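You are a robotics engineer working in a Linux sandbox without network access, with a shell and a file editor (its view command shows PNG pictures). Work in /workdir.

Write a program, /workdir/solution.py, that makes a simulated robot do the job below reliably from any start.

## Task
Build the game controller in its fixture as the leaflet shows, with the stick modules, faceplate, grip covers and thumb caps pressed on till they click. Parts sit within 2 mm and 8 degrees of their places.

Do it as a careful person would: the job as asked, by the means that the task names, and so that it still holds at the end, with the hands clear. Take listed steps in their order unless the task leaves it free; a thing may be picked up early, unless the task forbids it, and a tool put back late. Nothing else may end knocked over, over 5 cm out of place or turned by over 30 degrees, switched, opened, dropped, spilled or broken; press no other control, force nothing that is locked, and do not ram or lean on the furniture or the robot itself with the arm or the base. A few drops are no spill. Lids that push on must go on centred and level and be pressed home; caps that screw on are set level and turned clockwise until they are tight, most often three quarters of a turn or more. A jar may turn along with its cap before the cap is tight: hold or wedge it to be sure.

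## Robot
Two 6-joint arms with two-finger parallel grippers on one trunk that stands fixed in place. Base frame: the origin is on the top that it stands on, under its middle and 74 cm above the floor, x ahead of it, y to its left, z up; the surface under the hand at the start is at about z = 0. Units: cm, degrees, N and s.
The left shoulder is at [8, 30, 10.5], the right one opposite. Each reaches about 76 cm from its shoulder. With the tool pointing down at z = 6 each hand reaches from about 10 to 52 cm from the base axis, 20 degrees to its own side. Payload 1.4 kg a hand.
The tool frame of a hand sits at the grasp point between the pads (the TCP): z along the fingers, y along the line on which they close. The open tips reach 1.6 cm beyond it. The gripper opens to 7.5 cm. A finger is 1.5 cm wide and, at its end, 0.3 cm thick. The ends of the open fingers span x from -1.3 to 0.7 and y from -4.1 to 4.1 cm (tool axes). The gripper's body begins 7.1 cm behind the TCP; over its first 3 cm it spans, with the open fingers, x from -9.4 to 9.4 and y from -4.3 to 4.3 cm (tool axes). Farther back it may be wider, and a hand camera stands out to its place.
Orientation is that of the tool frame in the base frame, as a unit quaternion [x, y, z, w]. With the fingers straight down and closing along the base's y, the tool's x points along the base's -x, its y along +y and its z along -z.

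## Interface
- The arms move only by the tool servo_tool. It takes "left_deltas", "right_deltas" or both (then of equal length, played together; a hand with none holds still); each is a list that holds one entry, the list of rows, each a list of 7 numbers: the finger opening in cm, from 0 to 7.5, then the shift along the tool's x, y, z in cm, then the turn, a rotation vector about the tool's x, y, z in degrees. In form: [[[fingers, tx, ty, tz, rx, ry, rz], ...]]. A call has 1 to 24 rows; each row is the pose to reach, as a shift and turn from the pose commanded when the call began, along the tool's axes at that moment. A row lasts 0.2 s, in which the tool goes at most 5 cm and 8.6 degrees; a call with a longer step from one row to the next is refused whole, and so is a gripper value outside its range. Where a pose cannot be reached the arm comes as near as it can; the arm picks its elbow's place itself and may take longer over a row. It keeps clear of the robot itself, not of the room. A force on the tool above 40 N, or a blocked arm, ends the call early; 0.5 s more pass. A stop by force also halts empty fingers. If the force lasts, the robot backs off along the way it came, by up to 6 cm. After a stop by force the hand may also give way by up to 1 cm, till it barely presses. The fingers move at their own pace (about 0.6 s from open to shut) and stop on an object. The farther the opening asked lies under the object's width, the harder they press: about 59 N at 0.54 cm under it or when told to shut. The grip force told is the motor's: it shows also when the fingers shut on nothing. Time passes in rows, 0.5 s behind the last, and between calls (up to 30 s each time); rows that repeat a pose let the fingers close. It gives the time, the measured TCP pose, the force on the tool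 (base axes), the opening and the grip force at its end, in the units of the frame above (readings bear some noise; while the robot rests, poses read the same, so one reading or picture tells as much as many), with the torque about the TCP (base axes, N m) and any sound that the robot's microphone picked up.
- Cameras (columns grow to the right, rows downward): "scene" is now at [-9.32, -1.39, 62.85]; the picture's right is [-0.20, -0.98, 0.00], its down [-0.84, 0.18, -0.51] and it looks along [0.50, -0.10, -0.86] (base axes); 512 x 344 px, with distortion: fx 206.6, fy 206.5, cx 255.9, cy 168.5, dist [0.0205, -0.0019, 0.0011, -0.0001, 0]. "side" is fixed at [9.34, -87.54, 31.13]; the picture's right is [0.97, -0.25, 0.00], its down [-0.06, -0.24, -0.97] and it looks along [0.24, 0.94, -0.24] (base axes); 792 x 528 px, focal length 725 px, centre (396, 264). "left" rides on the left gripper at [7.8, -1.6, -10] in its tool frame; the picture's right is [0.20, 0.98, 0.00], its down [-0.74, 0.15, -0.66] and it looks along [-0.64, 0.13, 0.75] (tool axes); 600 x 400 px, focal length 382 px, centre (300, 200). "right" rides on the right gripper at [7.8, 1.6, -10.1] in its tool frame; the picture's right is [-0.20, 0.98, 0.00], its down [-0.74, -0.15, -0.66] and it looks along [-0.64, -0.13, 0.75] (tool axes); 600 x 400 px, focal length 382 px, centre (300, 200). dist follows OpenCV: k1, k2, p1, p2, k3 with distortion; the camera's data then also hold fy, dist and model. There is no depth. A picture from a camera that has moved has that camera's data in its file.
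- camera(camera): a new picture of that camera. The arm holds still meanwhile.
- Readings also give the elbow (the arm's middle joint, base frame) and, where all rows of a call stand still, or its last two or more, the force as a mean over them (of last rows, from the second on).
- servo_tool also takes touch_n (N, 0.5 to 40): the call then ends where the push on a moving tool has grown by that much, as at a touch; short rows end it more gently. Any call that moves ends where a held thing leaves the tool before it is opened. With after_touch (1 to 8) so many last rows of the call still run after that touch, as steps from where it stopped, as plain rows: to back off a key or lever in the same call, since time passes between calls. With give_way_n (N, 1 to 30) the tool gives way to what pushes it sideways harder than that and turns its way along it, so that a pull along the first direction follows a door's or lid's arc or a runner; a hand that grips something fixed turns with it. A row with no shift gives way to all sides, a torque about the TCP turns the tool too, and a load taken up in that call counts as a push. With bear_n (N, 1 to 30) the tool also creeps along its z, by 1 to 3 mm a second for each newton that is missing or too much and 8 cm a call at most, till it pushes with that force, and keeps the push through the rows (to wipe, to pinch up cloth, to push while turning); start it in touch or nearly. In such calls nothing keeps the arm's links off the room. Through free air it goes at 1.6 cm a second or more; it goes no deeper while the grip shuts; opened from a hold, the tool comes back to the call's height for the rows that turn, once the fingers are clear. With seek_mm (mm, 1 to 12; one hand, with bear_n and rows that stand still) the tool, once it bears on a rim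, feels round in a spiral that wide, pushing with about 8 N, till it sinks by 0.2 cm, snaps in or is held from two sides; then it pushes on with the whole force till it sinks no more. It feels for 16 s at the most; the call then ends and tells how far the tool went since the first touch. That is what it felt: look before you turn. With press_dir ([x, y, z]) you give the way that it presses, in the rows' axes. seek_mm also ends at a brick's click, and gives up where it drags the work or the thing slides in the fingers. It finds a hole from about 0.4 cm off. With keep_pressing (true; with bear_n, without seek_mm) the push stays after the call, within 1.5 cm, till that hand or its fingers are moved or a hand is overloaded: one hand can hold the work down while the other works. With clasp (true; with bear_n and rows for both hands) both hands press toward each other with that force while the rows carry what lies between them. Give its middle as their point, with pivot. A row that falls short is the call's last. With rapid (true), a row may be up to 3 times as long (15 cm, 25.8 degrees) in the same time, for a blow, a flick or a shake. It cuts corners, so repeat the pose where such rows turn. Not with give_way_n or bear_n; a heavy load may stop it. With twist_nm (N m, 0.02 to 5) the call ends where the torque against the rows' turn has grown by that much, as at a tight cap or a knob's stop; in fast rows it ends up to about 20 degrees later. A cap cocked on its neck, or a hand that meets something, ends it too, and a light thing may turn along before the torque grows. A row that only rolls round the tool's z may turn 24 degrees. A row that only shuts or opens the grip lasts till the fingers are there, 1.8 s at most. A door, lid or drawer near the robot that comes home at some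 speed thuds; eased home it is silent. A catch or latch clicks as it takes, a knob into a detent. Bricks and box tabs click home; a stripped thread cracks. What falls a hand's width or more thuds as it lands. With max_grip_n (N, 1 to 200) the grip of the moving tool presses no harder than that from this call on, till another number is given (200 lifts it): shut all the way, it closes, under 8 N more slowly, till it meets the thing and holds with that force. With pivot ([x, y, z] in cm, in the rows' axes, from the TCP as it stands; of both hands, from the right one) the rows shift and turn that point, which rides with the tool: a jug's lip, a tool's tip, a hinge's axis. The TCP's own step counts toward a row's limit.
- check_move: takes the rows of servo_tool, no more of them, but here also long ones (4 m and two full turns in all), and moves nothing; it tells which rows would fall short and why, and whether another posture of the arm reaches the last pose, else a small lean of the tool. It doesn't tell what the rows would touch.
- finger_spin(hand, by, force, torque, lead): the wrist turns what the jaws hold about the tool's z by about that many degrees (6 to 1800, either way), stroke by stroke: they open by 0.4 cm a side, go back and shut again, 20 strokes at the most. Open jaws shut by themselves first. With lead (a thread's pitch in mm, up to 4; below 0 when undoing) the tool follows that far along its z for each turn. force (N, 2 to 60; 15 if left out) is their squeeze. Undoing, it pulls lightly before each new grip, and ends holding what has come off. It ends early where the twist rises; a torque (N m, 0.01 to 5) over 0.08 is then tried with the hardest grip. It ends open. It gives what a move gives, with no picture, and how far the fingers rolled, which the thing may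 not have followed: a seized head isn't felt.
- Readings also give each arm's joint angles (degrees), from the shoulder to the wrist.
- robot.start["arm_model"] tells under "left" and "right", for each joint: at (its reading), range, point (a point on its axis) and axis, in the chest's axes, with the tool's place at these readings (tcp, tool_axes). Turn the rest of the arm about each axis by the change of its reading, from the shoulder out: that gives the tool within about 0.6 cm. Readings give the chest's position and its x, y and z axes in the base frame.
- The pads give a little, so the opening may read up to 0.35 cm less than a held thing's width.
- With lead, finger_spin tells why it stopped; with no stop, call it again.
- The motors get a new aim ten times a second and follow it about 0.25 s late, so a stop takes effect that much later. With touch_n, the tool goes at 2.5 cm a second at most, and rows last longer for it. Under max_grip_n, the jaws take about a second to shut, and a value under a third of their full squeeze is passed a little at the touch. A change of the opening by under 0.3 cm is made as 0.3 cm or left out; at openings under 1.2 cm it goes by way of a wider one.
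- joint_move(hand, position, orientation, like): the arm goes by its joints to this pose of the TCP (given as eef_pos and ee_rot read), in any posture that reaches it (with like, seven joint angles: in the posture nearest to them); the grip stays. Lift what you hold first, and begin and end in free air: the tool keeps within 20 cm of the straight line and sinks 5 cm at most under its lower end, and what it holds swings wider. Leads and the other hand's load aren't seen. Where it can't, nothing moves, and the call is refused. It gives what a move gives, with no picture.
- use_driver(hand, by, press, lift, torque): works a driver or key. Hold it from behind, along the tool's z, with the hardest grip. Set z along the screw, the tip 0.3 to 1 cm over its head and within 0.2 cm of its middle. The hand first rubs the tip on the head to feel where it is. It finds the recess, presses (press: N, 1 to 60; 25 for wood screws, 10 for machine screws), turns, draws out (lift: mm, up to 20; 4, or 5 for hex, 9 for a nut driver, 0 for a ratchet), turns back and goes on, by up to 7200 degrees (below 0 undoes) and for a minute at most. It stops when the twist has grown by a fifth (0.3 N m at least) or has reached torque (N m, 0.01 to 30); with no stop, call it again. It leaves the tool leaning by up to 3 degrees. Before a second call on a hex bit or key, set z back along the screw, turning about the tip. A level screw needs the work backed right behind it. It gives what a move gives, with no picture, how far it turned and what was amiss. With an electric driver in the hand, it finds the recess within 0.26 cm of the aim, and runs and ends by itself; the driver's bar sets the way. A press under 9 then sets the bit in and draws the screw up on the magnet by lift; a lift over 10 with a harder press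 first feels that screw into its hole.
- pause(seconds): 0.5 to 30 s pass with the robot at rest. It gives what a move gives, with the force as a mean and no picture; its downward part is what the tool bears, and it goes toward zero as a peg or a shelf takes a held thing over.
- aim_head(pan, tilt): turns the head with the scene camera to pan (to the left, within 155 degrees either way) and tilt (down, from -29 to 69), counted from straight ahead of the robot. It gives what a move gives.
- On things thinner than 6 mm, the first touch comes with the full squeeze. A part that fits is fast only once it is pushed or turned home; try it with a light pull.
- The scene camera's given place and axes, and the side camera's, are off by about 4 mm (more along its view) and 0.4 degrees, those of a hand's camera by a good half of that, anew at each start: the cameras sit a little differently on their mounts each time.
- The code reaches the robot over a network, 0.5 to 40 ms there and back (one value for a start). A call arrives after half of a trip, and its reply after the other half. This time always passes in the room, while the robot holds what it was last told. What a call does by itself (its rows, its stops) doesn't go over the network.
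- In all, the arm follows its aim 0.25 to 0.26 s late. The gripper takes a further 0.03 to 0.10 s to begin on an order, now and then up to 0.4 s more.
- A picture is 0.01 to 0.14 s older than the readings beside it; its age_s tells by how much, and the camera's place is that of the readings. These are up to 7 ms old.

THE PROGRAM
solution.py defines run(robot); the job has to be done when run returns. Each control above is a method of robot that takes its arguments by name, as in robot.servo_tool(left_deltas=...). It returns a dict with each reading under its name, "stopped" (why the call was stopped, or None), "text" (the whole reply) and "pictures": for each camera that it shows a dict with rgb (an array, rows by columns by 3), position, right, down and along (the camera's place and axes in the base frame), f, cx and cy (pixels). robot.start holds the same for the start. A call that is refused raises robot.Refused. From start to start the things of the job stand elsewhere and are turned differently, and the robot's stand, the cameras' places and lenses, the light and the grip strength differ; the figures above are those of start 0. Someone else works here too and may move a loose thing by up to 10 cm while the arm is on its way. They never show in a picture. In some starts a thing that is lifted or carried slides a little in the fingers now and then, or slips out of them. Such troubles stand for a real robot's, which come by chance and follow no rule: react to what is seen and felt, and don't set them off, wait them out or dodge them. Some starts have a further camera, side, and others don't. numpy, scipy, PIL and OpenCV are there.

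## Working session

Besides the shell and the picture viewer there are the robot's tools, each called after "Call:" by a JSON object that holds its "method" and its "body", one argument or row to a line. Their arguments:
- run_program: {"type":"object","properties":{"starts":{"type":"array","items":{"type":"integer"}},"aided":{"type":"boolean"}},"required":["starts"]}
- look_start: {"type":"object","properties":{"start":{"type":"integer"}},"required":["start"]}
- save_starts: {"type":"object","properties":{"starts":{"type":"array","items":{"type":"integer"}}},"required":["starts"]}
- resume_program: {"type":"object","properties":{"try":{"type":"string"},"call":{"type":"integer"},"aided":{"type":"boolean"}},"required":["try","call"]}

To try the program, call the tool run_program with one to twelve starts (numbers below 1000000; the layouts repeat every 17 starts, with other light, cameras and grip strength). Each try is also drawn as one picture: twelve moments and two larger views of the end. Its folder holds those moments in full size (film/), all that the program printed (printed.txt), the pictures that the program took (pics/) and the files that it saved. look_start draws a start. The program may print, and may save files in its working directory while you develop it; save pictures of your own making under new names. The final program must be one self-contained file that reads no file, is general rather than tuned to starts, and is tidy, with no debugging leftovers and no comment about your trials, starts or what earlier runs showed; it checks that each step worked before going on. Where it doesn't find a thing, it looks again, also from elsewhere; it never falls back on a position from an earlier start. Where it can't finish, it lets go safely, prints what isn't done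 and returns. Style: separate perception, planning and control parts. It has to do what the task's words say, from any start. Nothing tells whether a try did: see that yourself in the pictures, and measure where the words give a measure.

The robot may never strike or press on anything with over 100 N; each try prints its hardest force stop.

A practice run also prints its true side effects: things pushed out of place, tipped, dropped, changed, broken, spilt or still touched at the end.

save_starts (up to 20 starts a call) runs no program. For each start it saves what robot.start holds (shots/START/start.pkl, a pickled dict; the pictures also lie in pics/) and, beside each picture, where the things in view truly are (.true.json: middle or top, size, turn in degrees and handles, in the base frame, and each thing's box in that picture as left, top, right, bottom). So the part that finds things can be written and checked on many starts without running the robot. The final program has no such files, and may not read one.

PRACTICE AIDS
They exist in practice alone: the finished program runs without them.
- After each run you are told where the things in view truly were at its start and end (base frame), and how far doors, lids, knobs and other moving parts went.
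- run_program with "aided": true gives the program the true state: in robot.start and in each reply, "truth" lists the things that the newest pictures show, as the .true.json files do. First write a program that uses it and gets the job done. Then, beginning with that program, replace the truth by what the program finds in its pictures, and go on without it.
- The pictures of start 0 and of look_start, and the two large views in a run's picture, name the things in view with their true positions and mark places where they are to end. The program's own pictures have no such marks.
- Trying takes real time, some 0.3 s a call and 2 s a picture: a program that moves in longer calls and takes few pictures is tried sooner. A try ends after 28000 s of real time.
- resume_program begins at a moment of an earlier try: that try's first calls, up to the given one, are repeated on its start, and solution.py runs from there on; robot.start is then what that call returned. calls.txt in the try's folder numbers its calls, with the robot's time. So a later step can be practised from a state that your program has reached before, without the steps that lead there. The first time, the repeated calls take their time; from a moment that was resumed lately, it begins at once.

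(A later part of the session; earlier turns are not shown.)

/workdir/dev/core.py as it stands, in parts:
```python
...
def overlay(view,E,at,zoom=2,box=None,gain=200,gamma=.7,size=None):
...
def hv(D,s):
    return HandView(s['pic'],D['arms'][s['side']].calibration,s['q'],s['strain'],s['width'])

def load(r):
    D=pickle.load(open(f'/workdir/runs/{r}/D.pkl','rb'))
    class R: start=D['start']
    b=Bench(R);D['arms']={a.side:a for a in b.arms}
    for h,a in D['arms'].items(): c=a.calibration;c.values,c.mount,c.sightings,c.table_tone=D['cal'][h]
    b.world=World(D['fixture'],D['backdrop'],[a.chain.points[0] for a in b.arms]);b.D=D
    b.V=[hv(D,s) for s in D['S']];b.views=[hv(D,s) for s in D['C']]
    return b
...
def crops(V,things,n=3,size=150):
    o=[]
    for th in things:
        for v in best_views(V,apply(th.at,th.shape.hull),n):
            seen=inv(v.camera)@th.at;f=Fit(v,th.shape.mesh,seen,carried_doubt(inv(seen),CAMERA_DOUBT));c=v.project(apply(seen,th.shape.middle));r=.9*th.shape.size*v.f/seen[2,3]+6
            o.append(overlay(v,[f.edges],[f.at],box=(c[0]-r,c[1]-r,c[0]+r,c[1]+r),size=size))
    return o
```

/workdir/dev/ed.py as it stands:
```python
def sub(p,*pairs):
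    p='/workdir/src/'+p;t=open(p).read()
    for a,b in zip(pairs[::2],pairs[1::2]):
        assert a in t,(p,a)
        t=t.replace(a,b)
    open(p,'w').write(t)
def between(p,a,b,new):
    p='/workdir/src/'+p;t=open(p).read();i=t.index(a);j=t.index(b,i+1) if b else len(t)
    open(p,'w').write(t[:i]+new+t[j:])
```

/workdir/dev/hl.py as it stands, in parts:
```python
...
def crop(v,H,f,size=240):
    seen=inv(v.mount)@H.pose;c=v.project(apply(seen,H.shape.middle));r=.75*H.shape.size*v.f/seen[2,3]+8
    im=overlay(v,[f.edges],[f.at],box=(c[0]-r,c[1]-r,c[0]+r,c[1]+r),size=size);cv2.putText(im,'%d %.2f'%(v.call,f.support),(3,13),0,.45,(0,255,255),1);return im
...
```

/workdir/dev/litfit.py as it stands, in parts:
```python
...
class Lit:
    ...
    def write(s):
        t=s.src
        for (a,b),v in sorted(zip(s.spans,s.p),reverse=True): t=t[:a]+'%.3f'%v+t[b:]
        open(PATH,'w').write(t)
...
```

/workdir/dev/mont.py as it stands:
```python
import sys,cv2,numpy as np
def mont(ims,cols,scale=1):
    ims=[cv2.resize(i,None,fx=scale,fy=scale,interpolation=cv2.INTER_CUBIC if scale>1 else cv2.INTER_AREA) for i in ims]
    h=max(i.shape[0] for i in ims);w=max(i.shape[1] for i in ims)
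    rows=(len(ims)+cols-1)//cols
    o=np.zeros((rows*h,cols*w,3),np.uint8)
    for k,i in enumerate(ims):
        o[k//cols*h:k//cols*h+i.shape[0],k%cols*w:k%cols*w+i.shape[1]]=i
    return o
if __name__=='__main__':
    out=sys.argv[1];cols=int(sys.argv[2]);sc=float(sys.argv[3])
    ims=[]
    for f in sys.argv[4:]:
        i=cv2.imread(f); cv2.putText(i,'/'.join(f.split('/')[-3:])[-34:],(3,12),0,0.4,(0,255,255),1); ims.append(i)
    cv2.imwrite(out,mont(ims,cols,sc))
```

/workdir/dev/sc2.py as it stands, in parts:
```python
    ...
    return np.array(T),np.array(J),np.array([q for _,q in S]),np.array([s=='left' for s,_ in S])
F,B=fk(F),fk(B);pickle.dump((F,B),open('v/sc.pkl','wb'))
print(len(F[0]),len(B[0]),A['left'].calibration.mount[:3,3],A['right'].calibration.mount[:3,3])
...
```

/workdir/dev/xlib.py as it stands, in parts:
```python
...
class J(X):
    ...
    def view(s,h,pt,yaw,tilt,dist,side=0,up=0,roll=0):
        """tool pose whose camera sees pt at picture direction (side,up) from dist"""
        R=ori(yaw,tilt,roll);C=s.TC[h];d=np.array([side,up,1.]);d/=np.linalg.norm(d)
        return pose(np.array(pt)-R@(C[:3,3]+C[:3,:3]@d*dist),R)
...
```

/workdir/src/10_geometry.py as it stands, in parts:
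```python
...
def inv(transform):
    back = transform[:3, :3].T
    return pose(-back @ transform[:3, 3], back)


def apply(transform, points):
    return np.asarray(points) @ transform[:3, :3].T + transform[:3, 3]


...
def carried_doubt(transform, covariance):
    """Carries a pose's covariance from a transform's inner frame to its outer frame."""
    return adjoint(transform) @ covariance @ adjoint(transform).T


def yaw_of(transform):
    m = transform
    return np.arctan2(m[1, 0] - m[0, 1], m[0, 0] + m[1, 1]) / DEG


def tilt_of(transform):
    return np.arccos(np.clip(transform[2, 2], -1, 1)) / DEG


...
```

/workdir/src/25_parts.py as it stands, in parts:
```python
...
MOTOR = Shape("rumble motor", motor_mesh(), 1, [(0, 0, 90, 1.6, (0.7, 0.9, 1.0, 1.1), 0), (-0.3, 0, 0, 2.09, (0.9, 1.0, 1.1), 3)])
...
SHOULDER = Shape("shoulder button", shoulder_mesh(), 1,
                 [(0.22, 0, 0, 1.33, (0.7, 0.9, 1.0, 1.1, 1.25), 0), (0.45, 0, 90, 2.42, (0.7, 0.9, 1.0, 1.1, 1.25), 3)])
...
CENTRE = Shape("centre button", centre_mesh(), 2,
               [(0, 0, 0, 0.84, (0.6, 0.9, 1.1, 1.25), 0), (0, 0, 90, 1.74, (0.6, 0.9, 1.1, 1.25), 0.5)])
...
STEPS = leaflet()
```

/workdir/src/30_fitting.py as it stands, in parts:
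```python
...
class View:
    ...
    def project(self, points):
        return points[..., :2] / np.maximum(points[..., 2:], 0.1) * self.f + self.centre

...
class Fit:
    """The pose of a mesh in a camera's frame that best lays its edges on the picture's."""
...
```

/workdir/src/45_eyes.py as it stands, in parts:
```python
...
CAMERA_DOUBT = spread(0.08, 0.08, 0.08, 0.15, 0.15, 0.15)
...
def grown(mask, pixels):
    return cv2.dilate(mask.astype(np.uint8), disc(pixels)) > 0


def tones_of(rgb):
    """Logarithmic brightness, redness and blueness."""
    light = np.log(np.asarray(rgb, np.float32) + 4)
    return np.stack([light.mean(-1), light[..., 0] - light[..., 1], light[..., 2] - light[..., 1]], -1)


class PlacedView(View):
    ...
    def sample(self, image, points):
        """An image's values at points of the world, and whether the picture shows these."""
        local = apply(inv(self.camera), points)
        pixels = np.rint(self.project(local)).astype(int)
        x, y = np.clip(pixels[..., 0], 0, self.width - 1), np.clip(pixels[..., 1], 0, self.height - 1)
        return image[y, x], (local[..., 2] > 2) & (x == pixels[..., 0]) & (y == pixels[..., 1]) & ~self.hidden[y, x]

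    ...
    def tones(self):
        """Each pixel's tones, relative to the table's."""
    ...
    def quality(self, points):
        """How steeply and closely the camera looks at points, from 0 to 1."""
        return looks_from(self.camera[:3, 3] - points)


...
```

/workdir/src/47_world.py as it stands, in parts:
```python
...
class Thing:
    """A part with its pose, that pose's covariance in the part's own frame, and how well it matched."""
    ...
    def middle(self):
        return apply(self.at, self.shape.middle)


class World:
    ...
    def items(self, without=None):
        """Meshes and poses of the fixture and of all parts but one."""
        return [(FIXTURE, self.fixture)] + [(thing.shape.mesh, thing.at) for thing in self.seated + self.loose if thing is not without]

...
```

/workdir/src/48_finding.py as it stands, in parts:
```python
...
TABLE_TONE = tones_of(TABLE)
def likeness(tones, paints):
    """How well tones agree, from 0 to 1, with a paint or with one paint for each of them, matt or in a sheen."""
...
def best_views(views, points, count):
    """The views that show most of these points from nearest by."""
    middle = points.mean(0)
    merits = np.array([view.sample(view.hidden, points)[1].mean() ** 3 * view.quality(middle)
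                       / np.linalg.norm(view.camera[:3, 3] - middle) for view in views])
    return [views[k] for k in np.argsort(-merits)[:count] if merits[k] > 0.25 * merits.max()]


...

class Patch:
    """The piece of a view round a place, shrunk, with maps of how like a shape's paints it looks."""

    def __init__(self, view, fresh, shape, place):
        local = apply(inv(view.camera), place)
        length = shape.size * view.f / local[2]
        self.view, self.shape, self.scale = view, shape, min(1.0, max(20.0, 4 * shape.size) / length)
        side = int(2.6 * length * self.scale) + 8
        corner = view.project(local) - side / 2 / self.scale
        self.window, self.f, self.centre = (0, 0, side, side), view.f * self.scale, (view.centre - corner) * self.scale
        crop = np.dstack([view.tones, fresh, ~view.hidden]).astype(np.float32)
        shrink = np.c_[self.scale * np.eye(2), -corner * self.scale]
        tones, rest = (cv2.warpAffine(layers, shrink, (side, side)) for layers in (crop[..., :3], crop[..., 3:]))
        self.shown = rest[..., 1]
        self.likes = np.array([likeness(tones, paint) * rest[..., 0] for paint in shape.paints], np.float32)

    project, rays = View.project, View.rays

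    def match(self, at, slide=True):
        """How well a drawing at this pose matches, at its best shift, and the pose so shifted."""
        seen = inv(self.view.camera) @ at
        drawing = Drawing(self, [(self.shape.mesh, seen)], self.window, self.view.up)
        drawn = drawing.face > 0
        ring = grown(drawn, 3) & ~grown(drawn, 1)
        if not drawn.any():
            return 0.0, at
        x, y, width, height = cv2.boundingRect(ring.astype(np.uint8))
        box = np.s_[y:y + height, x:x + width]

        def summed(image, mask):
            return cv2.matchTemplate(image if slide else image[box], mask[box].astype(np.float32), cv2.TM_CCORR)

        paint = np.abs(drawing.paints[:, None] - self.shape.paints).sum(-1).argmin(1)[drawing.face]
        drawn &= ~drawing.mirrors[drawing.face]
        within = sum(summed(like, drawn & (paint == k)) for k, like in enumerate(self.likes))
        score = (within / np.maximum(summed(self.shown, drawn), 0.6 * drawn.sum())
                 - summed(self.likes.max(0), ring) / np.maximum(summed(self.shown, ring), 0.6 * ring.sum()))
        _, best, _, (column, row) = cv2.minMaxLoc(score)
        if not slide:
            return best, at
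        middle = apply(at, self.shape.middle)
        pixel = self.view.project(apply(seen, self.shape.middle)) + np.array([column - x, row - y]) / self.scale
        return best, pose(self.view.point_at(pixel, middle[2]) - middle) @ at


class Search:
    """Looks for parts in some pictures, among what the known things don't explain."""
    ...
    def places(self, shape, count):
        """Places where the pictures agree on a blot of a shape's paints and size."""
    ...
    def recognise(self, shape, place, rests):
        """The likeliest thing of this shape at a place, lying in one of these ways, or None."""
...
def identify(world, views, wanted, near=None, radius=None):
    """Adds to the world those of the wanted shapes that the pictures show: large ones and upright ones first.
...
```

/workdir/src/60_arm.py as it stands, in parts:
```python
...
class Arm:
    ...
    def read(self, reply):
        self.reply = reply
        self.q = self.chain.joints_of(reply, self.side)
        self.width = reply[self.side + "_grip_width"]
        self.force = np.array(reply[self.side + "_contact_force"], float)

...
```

```bash
cd /workdir/dev; cat > sc3.py <<'E'
import pickle,numpy as np,sys
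from scipy.optimize import least_squares
np.set_printoptions(precision=1,suppress=True,linewidth=200)
F,B=pickle.load(open('v/sc.pkl','rb'));rg=np.random.default_rng(int(sys.argv[1]));mode=int(sys.argv[2])
T,J,Q,Lf=(np.concatenate(x) for x in zip(F,B));y=np.r_[np.ones(len(F[0])),-np.ones(len(B[0]))];w=np.where(y>0,1,2.)
def seg(p,a,b):
    s=np.clip(((p-a)*(b-a)).sum(-1)/((b-a)**2).sum(-1),0,1);return np.linalg.norm(p-a-s[...,None]*(b-a),axis=-1)
sg=np.where(Lf,1,-1)[:,None]
f=(J[:,1:2]-J[:,:1])*(1,1,0);f/=np.linalg.norm(f,axis=-1,keepdims=True);l=np.cross([0,0,1.],f);z=np.array([0,0,1.])
base=np.array([(9,-1.5,-10.5,1.5),(6,-1,-13,2),(8.5,-4,-11,1),(-7,5,-7,2),(-7,-5,-7,2),(-1,5,-7,2),(-1,-5,-7,2),(0,0,0,2),(-4.5,0,-14,3)]);n=len(base)
def gaps(x):
    S=x[:4*n].reshape(n,4);p=x[4*n:]
    P=np.repeat(S[None,:,:3],len(T),0);P[:,:3,1]*=sg;P=P@T[:,:3,:3].transpose(0,2,1)+T[:,None,:3,3]
    P=np.concatenate([P,J[:,4:5]],1);r=np.r_[S[:,3],p[0]]
    b=J[:,:1]*(1,1,0);s=J[:,1:2];u=J[:,2:3]-s;u/=np.linalg.norm(u,axis=-1,keepdims=True);nn=np.cross(l,u)
    return np.stack([seg(P,b,b+(0,0,p[1]))-p[2],seg(P,s+p[3]*f+p[4]*l+p[5]*z,s+p[6]*f+p[7]*l+p[8]*z)-p[9],seg(P,s+p[10]*l+p[11]*nn,J[:,2:3]+p[10]*l+p[11]*nn)-3,np.hypot(P[...,0],P[...,1])-p[12]],-1)-r[:,None]
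def res(x,t):
    g=gaps(x).reshape(len(T),-1);m=g.min(1);g=m-t*np.log(np.exp(-(g-m[:,None])/t).sum(1))
    return np.r_[w*np.maximum(.15-y*g,0),.05*(x-x0)]
x0=np.r_[(base+rg.normal(0,.5,(n,4))).ravel(),3,4,4.5,0,-3,0,0,3,0,3.5,0,0,2];x=x0
for t in(.5,.2,.1): x=least_squares(res,x,args=(t,),loss='soft_l1',f_scale=.5,max_nfev=25).x
G=gaps(x);g=G.min((1,2));print(x[:4*n].reshape(n,4),x[4*n:])
print('blocked gap pct',np.percentile(g[y<0],[50,90,97,99,100]),'free',np.percentile(g[y>0],[0,1,5,20]))
k=G[y<0].reshape((y<0).sum(),-1).argmin(1);print(np.bincount(k,minlength=G[0].size).reshape(G[0].shape).T)
E
(timeout 500 python3 sc3.py 0 8 > v/a.txt &  timeout 500 python3 sc3.py 1 10 > v/b.txt; wait); cat v/a.txt v/b.txt
```

```text
[[  4.8  -1.5 -12.7   1. ]
 [  5.    5.7 -10.3  -1.6]
 [  3.6  -8.2  -9.5  -1.9]
 [ -8.2   8.9  -9.6  -1.3]
 [ -6.6  -9.7 -13.6  -1.7]
 [ -0.7   9.3 -11.3  -1.8]
 [ -1.1  -9.4 -12.2  -1.6]
 [  1.    1.3   8.2   1. ]
 [ -3.7  -0.   -8.9   3.8]] [ 0.2  4.   2.4  1.5 -2.3  0.3  3.6  2.7 -3.2  3.   0.1  5.9  3.5]
blocked gap pct [-0.2  0.9  1.7  2.3  3.2] free [-2.8 -1.3 -0.6 -0. ]
[[  0   0   0   0   0   0   0   2   0   0]
 [ 17   9  11  11   4  19   9   0  24   0]
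 [203  22  15  10  17  26  38   0 207   0]
 [ 23   3   4  13   3   6   5   9  15   7]]
[[  2.1  -1.  -13.3   0.2]
 [  4.6  -1.3 -13.4  -0.6]
 [  1.2  -6.2  -5.2  -1.4]
 [ -6.5   6.3 -10.3  -1.3]
 [ -6.7  -2.9  -9.9  -0.3]
 [ -1.7   4.1 -10.5  -0.8]
 [ -2.   -3.9  -9.9  -0.6]
 [  1.6   0.5   7.3  -1. ]
 [ -4.3  -0.9 -18.6  -0.8]] [-1.8 12.5  6.6  3.8 -3.2  2.3 13.9 13.2 -2.1  2.1 -0.1  8.   5.3]
blocked gap pct [-0.2  1.1  2.   2.8  3.5] free [-3.8 -1.5 -0.7 -0. ]
[[  5   4   4   7   0   1   1  14   0   0]
 [ 18  14  19  10   7  33  39   0   1   0]
 [ 84 121  11  25  29 103  81   0  13   0]
 [  2  25  12  15  12   4   4   7   1   6]]
```

```bash
cd /workdir/dev; cat > sc5.py <<'E'
import pickle,numpy as np,sys
from scipy.optimize import least_squares
np.set_printoptions(precision=1,suppress=True,linewidth=200)
F,B=pickle.load(open('v/sc.pkl','rb'))
T,J,Q,Lf=(np.concatenate(x) for x in zip(F,B));y=np.r_[np.ones(len(F[0])),-np.ones(len(B[0]))];w=np.where(y>0,1,2.)
def seg(p,a,b):
    s=np.clip(((p-a)*(b-a)).sum(-1)/((b-a)**2).sum(-1),0,1);return np.linalg.norm(p-a-s[...,None]*(b-a),axis=-1)
sg=np.where(Lf,1,-1)[:,None]
def gaps(x):
    c=x[:9];S=np.array([(c[0],-1.5,c[1]),(c[2],-1,c[3]),(c[4],c[5],c[6]),(c[4],-c[5],c[6]),(c[7],c[5],c[8]),(c[7],-c[5],c[8]),(0,0,0),(-4.5,0,-17)])
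    P=np.repeat(S[None],len(T),0);P[:,:2,1]*=sg;P=P@T[:,:3,:3].transpose(0,2,1)+T[:,None,:3,3]
    r=np.array([x[9],x[10],x[11],x[11],x[11],x[11],x[12],x[13]]);s=J[:,1:2]
    return np.stack([seg(P,J[:,:1]*(1,1,0),s)-x[14],seg(P,s,J[:,2:3])-x[15],np.hypot(P[...,0],P[...,1])-x[16]],-1)-r[:,None]
def res(x,t):
    g=gaps(x).reshape(len(T),-1);m=g.min(1);g=m-t*np.log(np.exp(-(g-m[:,None])/t).sum(1))
    return np.r_[w*np.maximum(.15-y*g,0),.3*(x-x0)]
x0=np.array([9,-10.5,6,-13,-8,5,-7,-1,-7,1.5,2,2,2,4,5,4,2.5]);x=x0
for t in(.5,.2,.1): x=least_squares(res,x,args=(t,),loss='soft_l1',f_scale=.5,max_nfev=25).x
G=gaps(x);g=G.min((1,2));print(x)
print('blocked gap pct',np.percentile(g[y<0],[50,90,97,99,100]),'free',np.percentile(g[y>0],[0,1,5,20]))
k=G[y<0].reshape((y<0).sum(),-1).argmin(1);print(np.bincount(k,minlength=G[0].size).reshape(G[0].shape).T)
bad=(y<0)&(g>1.5);print(np.c_[g,T[:,:3,3],Q][bad][:14])
E
python3 sc5.py
```

```text
[  7.5 -11.1   6.2 -11.9  -7.1   6.8  -6.9  -0.1  -6.4   2.1   1.7   1.1   2.9   3.6   4.6   4.7   2. ]
blocked gap pct [-0.3  2.   3.2  3.7  4.7] free [-4.4 -1.6 -0.8  0. ]
[[ 21   1  16  15  46  43  14   0]
 [215  10  29  34  96  84   5  14]
 [ 24   2  13   6  13   8   5  18]]
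[[   1.6   14.8   14.7    4.7   66.2  -55.7  158.2   48.1  110.9   91.7]
 [   2.4    7.6   14.8    4.    44.7   -5.2  141.    58.9   61.4   26.7]
 [   2.5    8.5   19.6    2.5   61.6    4.   135.2   66.6   86.1   21.6]
 [   1.7    0.5   45.6    2.3  -88.3  -23.3  147.8   54.4  125.1   88. ]
 [   2.5   17.2   39.7    2.5  -75.8    3.4  137.5   66.2   74.2   69.8]
 [   4.1   12.    42.3    3.3  -94.6    8.8  132.4   67.1   70.9   21.9]
 [   3.     7.5   43.6    3.   -99.2   10.3  127.4   78.1   62.9  -85.4]
 [   1.7   11.1   43.     2.9  -75.7   -7.   135.6   66.2   98.1   67.5]
 [   1.7   13.2   40.3    4.9  -56.3  -23.9  140.    63.9   98.9   40.4]
 [   2.6   -0.5   47.6    3.8 -103.2  -54.7  161.1   40.6  112.5   84.2]
 [   3.4   16.2   16.7    2.1   91.4    5.7  139.2   56.   119.2  -37.9]
 [   1.6   21.7   25.2    4.7   63.2   -7.4  144.8   61.6  120.4  -64.6]
 [   3.5   11.8   12.     4.3  104.1  -35.4  155.4   38.   115.1  -47.5]
 [   2.1   14.1   22.1    4.6   27.    -2.6  133.5   74.6   66.   -58.7]]
```

```bash
cd /workdir/dev; python3 - <<'E'
t=open('sc5.py').read()
t=t.replace("(0,0,0),(-4.5,0,-17)])","(0,0,0),(-4.5,0,-17),(x[17],x[18],x[19]),(x[17],-x[18],x[19]),(x[21],x[22],x[23]),(x[21],-x[22],x[23])])").replace("x[12],x[13]])","x[12],x[13],x[20],x[20],x[20],x[20]])").replace("5,4,2.5])","5,4,2.5,-7,8,-12,1,-1,8,-12])").replace("print(np.c_[g,T[:,:3,3],Q][bad][:14])","print(bad.sum())")
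open('sc5.py','w').write(t)
E
python3 sc5.py
```

```text
[  7.6 -10.9   2.3 -12.   -7.1   6.4  -5.9   0.7  -5.3   2.3   2.6   1.2   2.8   3.5   4.5   4.2   2.   -7.9  14.3  -9.2  -2.8  -0.7  14.1  -9.3]
blocked gap pct [-0.3  1.6  2.7  3.5  4.2] free [-4.4 -1.5 -0.8  0. ]
[[103  15  28  27  97  83  14   8   7   5  20  17]
 [133   1   2   5   9  12   0   0   9  11  17  20]
 [ 25   1  11   7  13   9   4  18   0   0   1   0]]
76
```

```bash
cd /workdir/dev; awk '/===== 15/,/===== 16/' ../runs/022_start21/log.txt | cut -c1-200; grep -h inspect ../runs/022*/log.txt | awk '{print $3}' | tr -d '(,' | tr '\n' ' '; cat > i1.py <<'E'
from core import *
r='022_start21';b=load(r);D=b.D;SH={s.shape.name:s.shape for s in STEPS};st=pickle.load(open(f'/workdir/runs/{r}/state15.pkl','rb'));w=b.world;w.trays=st['trays']
w.loose,w.seated=([Thing(SH[n],at,d) for n,at,d in st[k]] for k in('loose','seated'))
th=[t for t in w.loose if t.shape is CENTRE][0];V=[hv(D,s) for s in D['shots'] if 1159<s['call']<1168][:2];o=[]
for v in V:
    seen=inv(v.camera)@th.at;f=Fit(v,th.shape.mesh,seen,carried_doubt(inv(seen),9*CAMERA_DOUBT),stages=Fit.ROUGH);c=v.project(apply(seen,th.shape.middle));r=45
    o.append(overlay(v,[f.edges],[f.at],box=(c[0]-r,c[1]-r,c[0]+r,c[1]+r),size=300));x,y=c.astype(int);print(f.support,v.tones[y,x],tones_of(np.array(CENTRE.paints[0]))-TABLE_TONE)
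    m=np.dstack([v.busy*255,likeness(v.tones,CENTRE.paints[0])*255,v.surfaces*100]).astype(np.uint8)[y-r:y+r,x-r:x+r][::-1,::-1];o.append(cv2.resize(m,(300,300),interpolation=0))
cv2.imwrite('v/s.png',mont(o,4))
E
python3 i1.py
```

```text
1159 ===== 15 centre button
1165 inspect None
1165 TROUBLE the centre button is not where it was
1173 inspect (0.26, array([ 1.05, -0.54, -0.  ]), 0.0)
1173 TROUBLE the centre button is not where it was
1181 inspect (0.37, array([ 0.33,  0.72, -0.44]), 90.0)
1181 TROUBLE the centre button is not where it was
1187 inspect None
1187 TROUBLE the centre button is not where it was
1189 TROUBLE the centre button could not be seated
1189 ===== 16 direction pad
0.7 0.66 0.8 0.85 0.79 0.75 0.76 0.78 0.91 0.87 0.91 0.9 0.86 0.8 None None None None 0.79 0.72 0.75 0.92 0.8 0.8 0.76 0.75 0.87 0.79 0.81 0.73 0.75 0.78 0.9 0.88 0.85 0.87 0.85 0.83 0.88 0.83 0.84 0.88 None 0.26 0.37 None 0.78 0.95 0.93 0.89 Traceback (most recent call last):
  File "/workdir/dev/i1.py", line 4, in <module>
    th=[t for t in w.loose if t.shape is CENTRE][0];V=[hv(D,s) for s in D['shots'] if 1159<s['call']<1168][:2];o=[]
       ~~~~~~~~~~~~~~~~~~~~~~~~~~~~~~~~~~~~~~~~~^^^
IndexError: list index out of range
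```

View /workdir/dev/v/s.png

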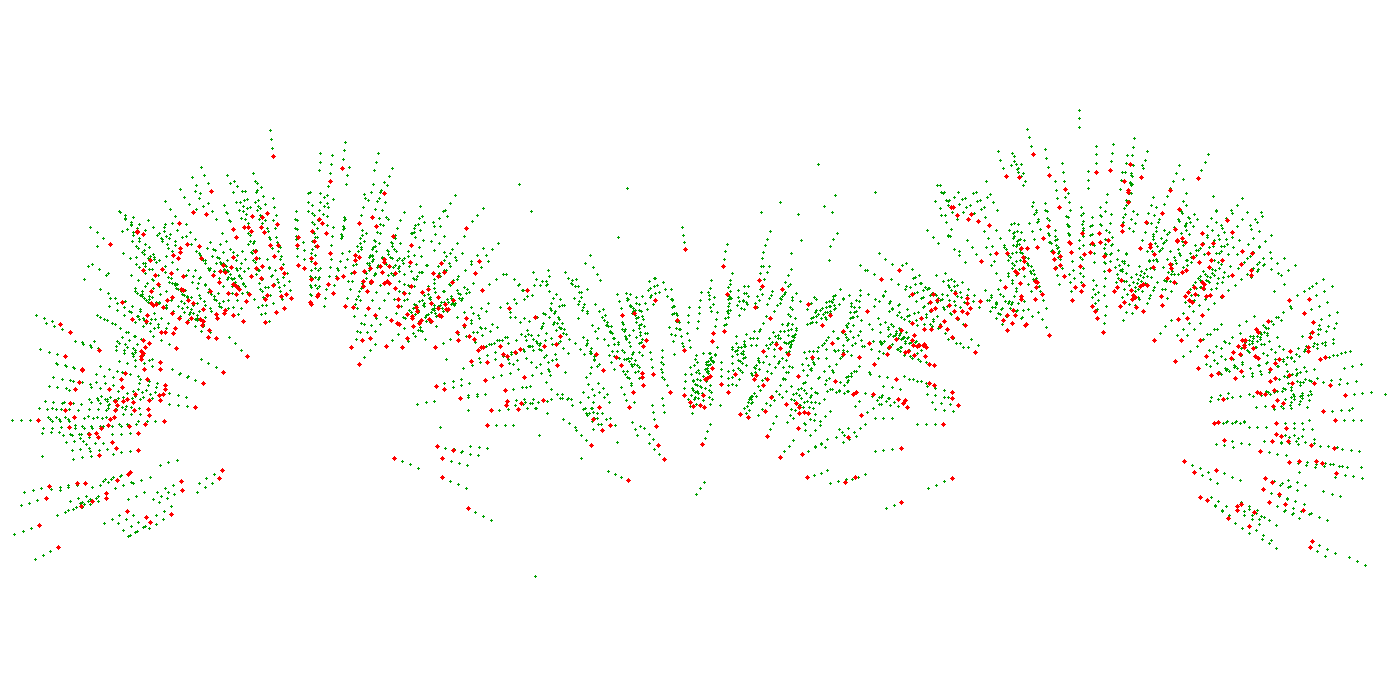

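```bash
cd /workdir/dev; head -1 ../runs/022_start21/log.txt; cat sv.py; cat > i1.py <<'E'
from core import *
r='022_start21';b=load(r);D=b.D;SH={s.shape.name:s.shape for s in STEPS};st=pickle.load(open(f'/workdir/runs/{r}/state0.pkl','rb'));w=b.world;w.trays=st['trays']
w.loose=[Thing(SH[n],at,d) for n,at,d in st['loose']]
p=np.array([34.9,-3.9,1.2]);print([(t.shape.name,t.middle) for t in w.loose if np.linalg.norm(t.middle-p)<7]);o=[]
S=Search(w,b.V);print(S.places(CENTRE,7));t=S.recognise(CENTRE,p,CENTRE.rests);print(t and (t.score,t.middle))
for v in best_views(b.V,p[None],3):
    c=v.project(apply(inv(v.camera),p));r=45
    o.append(overlay(v,[],[],box=(c[0]-r,c[1]-r,c[0]+r,c[1]+r),size=250));x,y=c.astype(int);print(v.tones[y,x],tones_of(np.array(CENTRE.paints[0]))-TABLE_TONE)
    m=np.dstack([v.busy*255,likeness(v.tones,CENTRE.paints[0])*255,v.surfaces*100]).astype(np.uint8)[max(y-r,0):y+r,max(x-r,0):x+r][::-1,::-1];o.append(cv2.resize(m,(250,250),interpolation=0))
cv2.imwrite('v/s.png',mont(o,6))
E
python3 i1.py
```

```text
106 missing ['rumble motor', 'centre button']
from core import *
for r in sys.argv[1:]:
    b=load(r);t=time.time();b.world.trays=find_trays(b.V);miss=identify(b.world,b.V,[s.shape for s in STEPS])
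    n=int(r.split('start')[1])%17;tr=json.load(open(f'/workdir/shots/{n}/pics/000_scene.true.json'))['things'];o=[]
    for th in b.world.loose:
        d=[np.hypot(*(np.array(x['centre'][:2])-th.middle[:2])) for x in tr];x=tr[np.argmin(d)];sh=th.shape
        ok=min(d)<1.6 and x['name'].split()[-1]==sh.name.split()[-1] and (sh.name.split()[0] in x['name'])
        dy=wrap(yaw_of(th.at)-90-x['yaw'],360/len(sh.turns))
        good=ok and (abs(dy)<8 or sh.round) and abs(tilt_of(th.at)-x['tilt'])<8
        listed=any(y['name'].split()[-1]==sh.name.split()[-1] and sh.name.split()[0] in y['name'] for y in tr)
        nm=''.join(w[:2] for w in sh.name.split()[:2])
        if good or not listed and tilt_of(th.at)<5: o+=[f'{nm}{th.score:.2f}']*int(th.score<.7)
        else: o.append(f'[{sh.name[:9]} {th.score:.2f} ({th.middle[0]:.0f},{th.middle[1]:.0f})'+(f' dyaw{dy:.0f} tilt{tilt_of(th.at):.0f}' if ok else '')+']')
    print(r,len(b.world.trays),f'{time.time()-t:.0f}s',' '.join(o),'MISSING',[s.name for s in miss],[(h.shape.name[:8],round(h.score,2),h.middle[:2].round()) for h in getattr(b.world,'hints',[]) if h.shape in miss])
[('red face button', array([ 34.31 , -10.221,   1.234]))]
[array([35.   , -3.5  ,  1.208]), array([38.5  , 32.25 ,  1.212]), array([41.   , -9.75 ,  1.207]), array([40.75 , -5.5  ,  1.208]), array([ 40.5  , -16.5  ,   1.206]), array([35.   , -5.25 ,  1.208]), array([38.5  , 38.25 ,  1.211])]
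(0.33968596539384005, array([35.164, -3.747,  0.83 ]))
[-0.179  0.192 -0.018] [-0.383  0.138  0.   ]
[-0.258  0.19  -0.007] [-0.383  0.138  0.   ]
[-0.089  0.201 -0.012] [-0.383  0.138  0.   ]
```

View /workdir/dev/v/s.png

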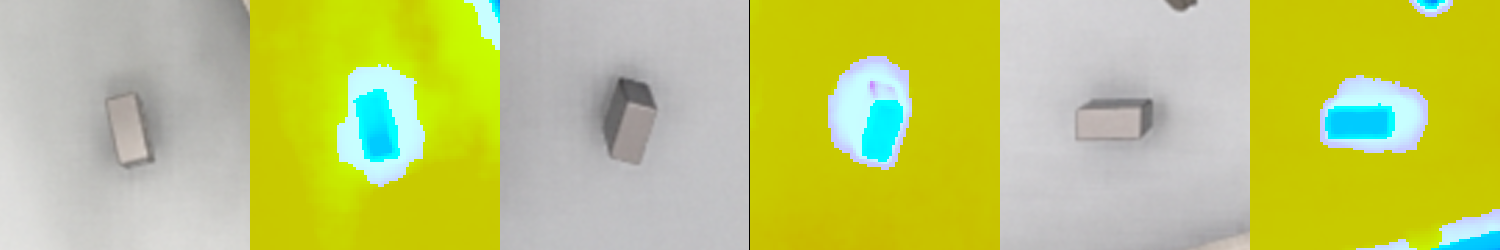

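```bash
cd /workdir/dev; ls ../runs/*/D.pkl | tr '\n' ' '; RS="017_start19 017_start31 018_start32 019_start20 019_start23 022_start20 022_start21"; (python3 sv.py 017_start19 017_start31 018_start32 > v/a.txt & python3 sv.py 019_start23 022_start20 022_start21 > v/b.txt; wait); cat v/a.txt v/b.txt
python3 - <<'E'
from ed import *
sub('48_finding.py',
"""        crop = np.dstack([view.tones, fresh, ~view.hidden]).astype(np.float32)
        shrink = np.c_[self.scale * np.eye(2), -corner * self.scale]
        tones, rest = (cv2.warpAffine(layers, shrink, (side, side)) for layers in (crop[..., :3], crop[..., 3:]))
        self.shown = rest[..., 1]
        self.likes = np.array([likeness(tones, paint) * rest[..., 0] for paint in shape.paints], np.float32)
""","""        shrink = np.c_[self.scale * np.eye(2), -corner * self.scale]
        tones, fresh, self.shown, distinct = (cv2.warpAffine(layer.astype(np.float32), shrink, (side, side)) for layer in
                                              (view.tones, fresh, ~view.hidden, (view.surfaces == 0) | (view.tones[..., 0] < -0.3)))
        self.likes = np.array([likeness(tones, paint) * fresh for paint in shape.paints], np.float32)
        self.beyond = self.likes.max(0) * distinct
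        slope = np.sqrt(sum(cv2.Sobel(tones * np.float32((1, 2, 2)), -1, *axis) ** 2 for axis in ((1, 0), (0, 1))).sum(-1)) / 8
        self.lines = fresh * slope / (slope + 0.05)
""",
"""                 - summed(self.likes.max(0), ring) / np.maximum(summed(self.shown, ring), 0.6 * ring.sum()))
""","""                 - summed(self.beyond, ring) / np.maximum(summed(self.shown, ring), 0.6 * ring.sum()))
        if slide:
            rim = drawn & grown(~drawn, 1)
            score += summed(self.lines, rim) / max(rim.sum(), 1) - 0.5
""")
E
(python3 sv.py 017_start19 017_start31 018_start32 > v/a.txt & python3 sv.py 019_start23 022_start20 022_start21 > v/b.txt; wait); echo; cat v/a.txt v/b.txt
```

```text
../runs/015_start0/D.pkl ../runs/015_start17/D.pkl ../runs/015_start34/D.pkl ../runs/016_start25/D.pkl ../runs/016_start32/D.pkl ../runs/017_start19/D.pkl ../runs/018_start32/D.pkl ../runs/019_start20/D.pkl ../runs/019_start23/D.pkl ../runs/020_start20/D.pkl ../runs/021_start20/D.pkl ../runs/022_start20/D.pkl ../runs/022_start21/D.pkl 017_start19 2 11s dipa0.69 rumo0.69 rumo0.65 orst0.64 MISSING [] []
019_start23 2 13s cibo0.66 cebu0.70 rumo0.66 orst0.65 rumo0.58 shbu0.56 MISSING [] []
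022_start20 2 15s cibo0.69 orst0.67 rumo0.65 dipa0.64 MISSING [] []
022_start21 2 18s cibo0.62 MISSING ['rumble motor', 'centre button'] [('centre b', 0.45, array([ 40., -17.])), ('centre b', 0.4, array([41., -5.])), ('centre b', 0.34, array([35., -4.])), ('centre b', 0.32, array([35., -5.])), ('centre b', 0.3, array([39., 33.]))]

017_start19 2 8s rumo0.69 dipa0.69 rumo0.66 orst0.64 MISSING [] []
019_start23 2 14s orst0.69 rumo0.60 shbu0.57 MISSING ['rumble motor', 'centre button'] [('rumble m', 0.64, array([19., 24.])), ('centre b', 0.41, array([39., 33.])), ('centre b', 0.32, array([  0., -28.])), ('centre b', 0.3, array([  2., -32.]))]
022_start20 2 12s orst0.69 rumo0.67 MISSING ['centre button', 'direction pad'] [('centre b', 0.43, array([39., 33.])), ('centre b', 0.41, array([39., 38.])), ('centre b', 0.38, array([39., 35.])), ('centre b', 0.37, array([ 25., -22.])), ('centre b', 0.33, array([39., 40.])), ('centre b', 0.32, array([39., 38.])), ('centre b', 0.32, array([39., 38.]))]
022_start21 2 10s cibo0.69 MISSING ['rumble motor'] []Traceback (most recent call last):
  File "/workdir/dev/sv.py", line 3, in <module>
    b=load(r);t=time.time();b.world.trays=find_trays(b.V);miss=identify(b.world,b.V,[s.shape for s in STEPS])
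  File "/workdir/dev/core.py", line 32, in load
    D=pickle.load(open(f'/workdir/runs/{r}/D.pkl','rb'))
                  ~~~~^^^^^^^^^^^^^^^^^^^^^^^^^^^^^^^^^
FileNotFoundError: [Errno 2] No such file or directory: '/workdir/runs/017_start31/D.pkl'
Traceback (most recent call last):
  File "/workdir/dev/sv.py", line 3, in <module>
    b=load(r);t=time.time();b.world.trays=find_trays(b.V);miss=identify(b.world,b.V,[s.shape for s in STEPS])
  File "/workdir/dev/core.py", line 32, in load
    D=pickle.load(open(f'/workdir/runs/{r}/D.pkl','rb'))
                  ~~~~^^^^^^^^^^^^^^^^^^^^^^^^^^^^^^^^^
FileNotFoundError: [Errno 2] No such file or directory: '/workdir/runs/017_start31/D.pkl'
```

```bash
cd /workdir/dev; python3 - <<'E'
from ed import *
sub('48_finding.py',
"""        slope = np.sqrt(sum(cv2.Sobel(tones * np.float32((1, 2, 2)), -1, *axis) ** 2 for axis in ((1, 0), (0, 1))).sum(-1)) / 8
        self.lines = fresh * slope / (slope + 0.05)
""","""        self.lines = fresh[..., None] * line_directions(tones * np.float32((1, 2, 2)), 0.04)
""",
"""            rim = drawn & grown(~drawn, 1)
            score += summed(self.lines, rim) / max(rim.sum(), 1) - 0.5
""","""            relief = np.dstack([drawing.face > 0, 0.4 * drawing.normals[drawing.face], drawing.paints[drawing.face] / 200])
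            lines = line_directions(cv2.GaussianBlur(relief.astype(np.float32), (0, 0), 0.7), 0.1)
            score = 0.5 * score + summed(self.lines, lines) / (lines ** 2).sum()
""",
"class Patch:\n",'''def line_directions(image, faint):
    """Each pixel's edge direction, as a vector at twice its angle. That is of unit length unless the edge is faint."""
    x, y = (cv2.Sobel(image, -1, *axis) / 8 for axis in ((1, 0), (0, 1)))
    return np.dstack([(x * x - y * y).sum(2), 2 * (x * y).sum(2)]) / ((x * x + y * y).sum(2, keepdims=True) + faint ** 2)


class Patch:
''')
E
cat > i2.py <<'E'
from core import *
def truths(r,b):
    SH={s.shape.name:s.shape for s in STEPS};n=int(r.split('start')[1])%17
    return [(x['name'],np.array(x['centre'])) for x in json.load(open(f'/workdir/shots/{n}/pics/000_scene.true.json'))['things']]
o=[];_a=Search.assess
def a(s,shape,at,views):
    t=_a(s,shape,at,views);print('   ',round(tilt_of(at)),round(yaw_of(at)),apply(at,shape.middle),'->',round(t.score,2),round(yaw_of(t.at)),t.middle);o.extend(crops(views,[Thing(shape,at)],1,130)+crops(views,[t],3,130));return t
Search.assess=a
SH={s.shape.name:s.shape for s in STEPS}
for spec in sys.argv[1:]:
    r,n,x,y=spec.split(',');b=load(r);w=b.world;w.trays=b.D['trays'];sh=[s for k,s in SH.items() if n in k][0];p=np.array([float(x),float(y),1.])
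    S=Search(w,b.V);P=S.places(sh,7);p=min(P,key=lambda q:np.linalg.norm(q-p));print(spec,p);S.recognise(sh,p,sh.rests[:1])
cv2.imwrite('v/s.png',mont(o,12))
E
cat > svall.sh <<'E'
R=($(cat surveys.txt)); n=$(( ${#R[@]} / 2 )); python3 sv.py ${R[@]:0:n} > v/a.txt & python3 sv.py ${R[@]:n} > v/b.txt; wait; cat v/a.txt v/b.txt | cut -c1-260
E
echo 016_start25 017_start19 018_start32 019_start23 022_start20 022_start21 > surveys.txt; bash svall.sh
```

```text
016_start25 2 15s orst0.70 rumo0.67 rumo0.65 cebu0.58 MISSING [] []
017_start19 2 13s rumo0.69 dipa0.69 rumo0.66 orst0.64 MISSING [] []
018_start32 2 13s rumo0.68 MISSING [] []
019_start23 2 19s orst0.69 rumo0.60 shbu0.57 MISSING ['rumble motor'] [('rumble m', 0.64, array([19., 24.]))]
022_start20 2 16s orst0.69 rumo0.67 dipa0.64 MISSING [] []
022_start21 2 18s cibo0.69 MISSING ['rumble motor'] []
```

```bash
cd /workdir/dev; python3 - <<'E'
from core import *
for r in('019_start23','022_start21'):
    n=int(r.split('start')[1])%17;print([(x['name'][:8],x['centre'],x['yaw'],x['tilt']) for x in json.load(open(f'/workdir/shots/{n}/pics/000_scene.true.json'))['things'] if 'motor' in x['name'] or 'shoulder' in x['name']])
    b=load(r);b.world.trays=b.D['trays'];identify(b.world,b.V,[s.shape for s in STEPS]);print([(t.shape.name[:8],t.middle,round(t.score,2),round(tilt_of(t.at))) for t in b.world.loose if t.shape in(MOTOR,SHOULDER,CENTRE)])
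E
grep -m3 "SEARCHED\|MOVE" ../runs/022_start21/log.txt
```

```text
[('rumble m', [20.3, 24.1, 0.7], 82.0, 0), ('shoulder', [45.3, -0.3, 0.8], 65.0, 0), ('rumble m', [14.5, 13.2, 0.7], 32.0, 0), ('shoulder', [9.9, 1.4, 0.8], -78.0, 0)]
[('shoulder', array([44.679, -1.078,  0.79 ]), 0.76, 0), ('centre b', array([ 36.834, -33.634,   0.77 ]), 0.7, 0), ('rumble m', array([13.822, 12.728,  0.723]), 0.6, 0), ('shoulder', array([9.328, 0.566, 0.78 ]), 0.57, 0)]
[('rumble m', [14.2, 44.6, 0.7], -142.0, 0), ('shoulder', [14.9, 19.8, 0.8], 162.0, 0), ('rumble m', [19.7, 47.1, 0.7], 146.0, 0), ('shoulder', [45.1, 11.7, 0.8], -73.0, 0)]
[('shoulder', array([14.803, 19.46 ,  0.8  ]), 0.79, 0), ('centre b', array([34.854, -4.096,  1.199]), 0.75, 0), ('shoulder', array([44.943, 11.458,  0.804]), 0.75, 0), ('rumble m', array([19.546, 46.406,  0.717]), 0.73, 0)]
111 MOVE left 4.2 [19.46 46.45  0.73] pitch 0 
146 SEARCHED 13 []
146 SEARCHED 25 []
```

```bash
cd /workdir/dev; python3 i2.py 019_start23,motor,19.6,23.6 022_start21,motor,14.1,44; python3 - <<'E'
from core import *
b=load('022_start21');p=np.array([14.1,44,.7]);o=[]
for v in b.V:
    if v.sample(v.hidden,p[None])[1][0]:
        c=v.project(apply(inv(v.camera),p));r=50;o.append(overlay(v,[],[],box=(c[0]-r,c[1]-r,c[0]+r,c[1]+r),size=130));print(round(v.quality(p),2),end=' ')
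a=cv2.imread('v/s.png');m=mont(o,12);cv2.imwrite('v/s.png',np.vstack([a,cv2.resize(m,(a.shape[1],m.shape[0]))]))
b=load('019_start23');b.world.trays=b.D['trays'];identify(b.world,b.V,[s.shape for s in STEPS]);print([(t.shape.name,t.middle) for t in b.world.loose if np.linalg.norm(t.middle[:2]-(19.6,23.6))<9])
E
```

```text
019_start23,motor,19.6,23.6 [19.5 23.5  0.8]
    0 180 [19.401 23.51   0.723] -> 0.52 172 [19.498 23.685  0.716]
    0 0 [19.204 23.53   0.723] -> 0.44 -9 [19.307 23.699  0.717]
    0 -105 [19.401 23.51   0.723] -> 0.45 -102 [19.376 23.484  0.716]
    0 75 [19.383 23.299  0.723] -> 0.4 81 [19.467 23.508  0.716]
022_start21,motor,14.1,44 [19.5 46.5  0.8]
    0 -120 [19.651 46.435  0.723] -> 0.73 -125 [19.546 46.406  0.717]
1.0 0.94 1.0 0.27 [('orange stick module', array([21.956, 28.197,  0.623]))]
```

View /workdir/dev/v/s.png

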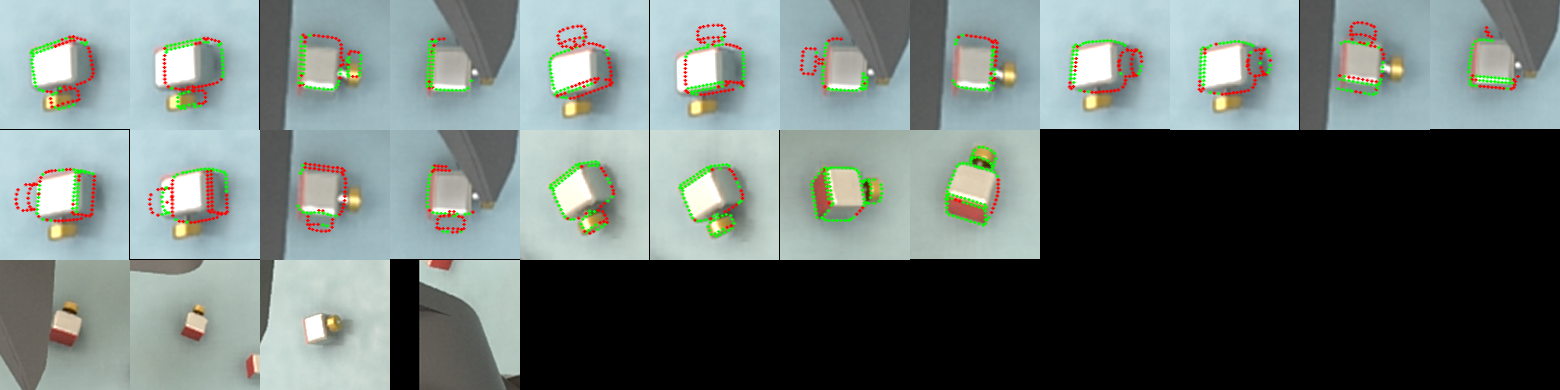

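```bash
cd /workdir/dev; python3 - <<'E'
from core import *
b=load('022_start21');w=b.world;w.trays=b.D['trays'];S=Search(w,b.V);print(np.array(S.places(MOTOR,14)).round(1)[:,:2].tolist())
k=int(14.1/.25),int((44+75)/.25);print(S.allowed[k],S.weights[k])
identify(w,b.V,[s.shape for s in STEPS if s.shape.size>5]);S=Search(w,b.V);print(np.array(S.places(MOTOR,14)).round(1)[:,:2].tolist())
p=np.array([14.1,44,.9])
for v in b.V:
    t,ok=v.sample(v.tones,p[None])
    if ok[0]: print(t,[round(float(likeness(t[0],c)),2) for c in MOTOR.paints],v.sample(S.fresh[v],p[None])[0])
print(MOTOR.paints,tones_of(MOTOR.paints)-TABLE_TONE)
E
```

```text
[[42.5, 42.2], [19.5, 46.5], [42.2, 31.5], [54.0, 38.2], [14.8, 19.8], [53.2, -1.0], [24.2, -28.5], [54.0, 36.2], [34.2, -10.2], [49.0, 40.8], [54.0, 30.0], [53.5, 23.5], [45.2, 11.8], [54.0, 34.2]]
True 3.201743136655855
[[19.5, 46.5], [54.0, 38.2], [14.8, 19.8], [53.2, -1.0], [24.2, -28.5], [54.0, 36.2], [34.2, -10.2], [49.0, 40.8], [54.0, 30.0], [53.5, 23.5], [45.2, 11.8], [54.0, 34.2], [53.5, 21.5], [53.2, 7.2]]
[[ 0.125  0.239 -0.173]] [0.7, 0.99, 0.07, 0.02] [ True]
[[ 0.153  0.235 -0.17 ]] [0.72, 0.99, 0.06, 0.02] [ True]
[[ 0.142  0.186 -0.046]] [1.0, 0.98, 0.02, 0.02] [ True]
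[[-1.031  0.128 -0.051]] [0.01, 0.02, 0.01, 0.01] [ True]
[[138. 142. 135.]
 [140. 142. 128.]
 [150. 120.  35.]
 [167.  65.  60.]] [[ 0.186  0.237 -0.049]
 [ 0.174  0.251 -0.101]
 [-0.265  0.481 -1.157]
 [-0.26   1.172 -0.075]]
```

```bash
cd /workdir/dev; python3 - <<'E'
from core import *
b=load('022_start21');w=b.world;w.trays=b.D['trays'];S=Search(w,b.V);shape=MOTOR
heat = np.zeros(S.weights.shape);f=heat.copy()
for chosen, tones, weight in S.samples:
    heat[chosen] += weight * np.max([likeness(tones, paint) for paint in shape.paints], 0);f[chosen]+=weight
heat/=S.weights+.15;f/=S.weights+.15
im=np.dstack([f,heat,~S.allowed*.5]);im=(im*255).astype(np.uint8)[::-1,::-1][:,30:-30];cv2.imwrite('v/s.png',cv2.resize(im,None,fx=2.6,fy=2.6,interpolation=0))
E
```

```text
(no output)
```

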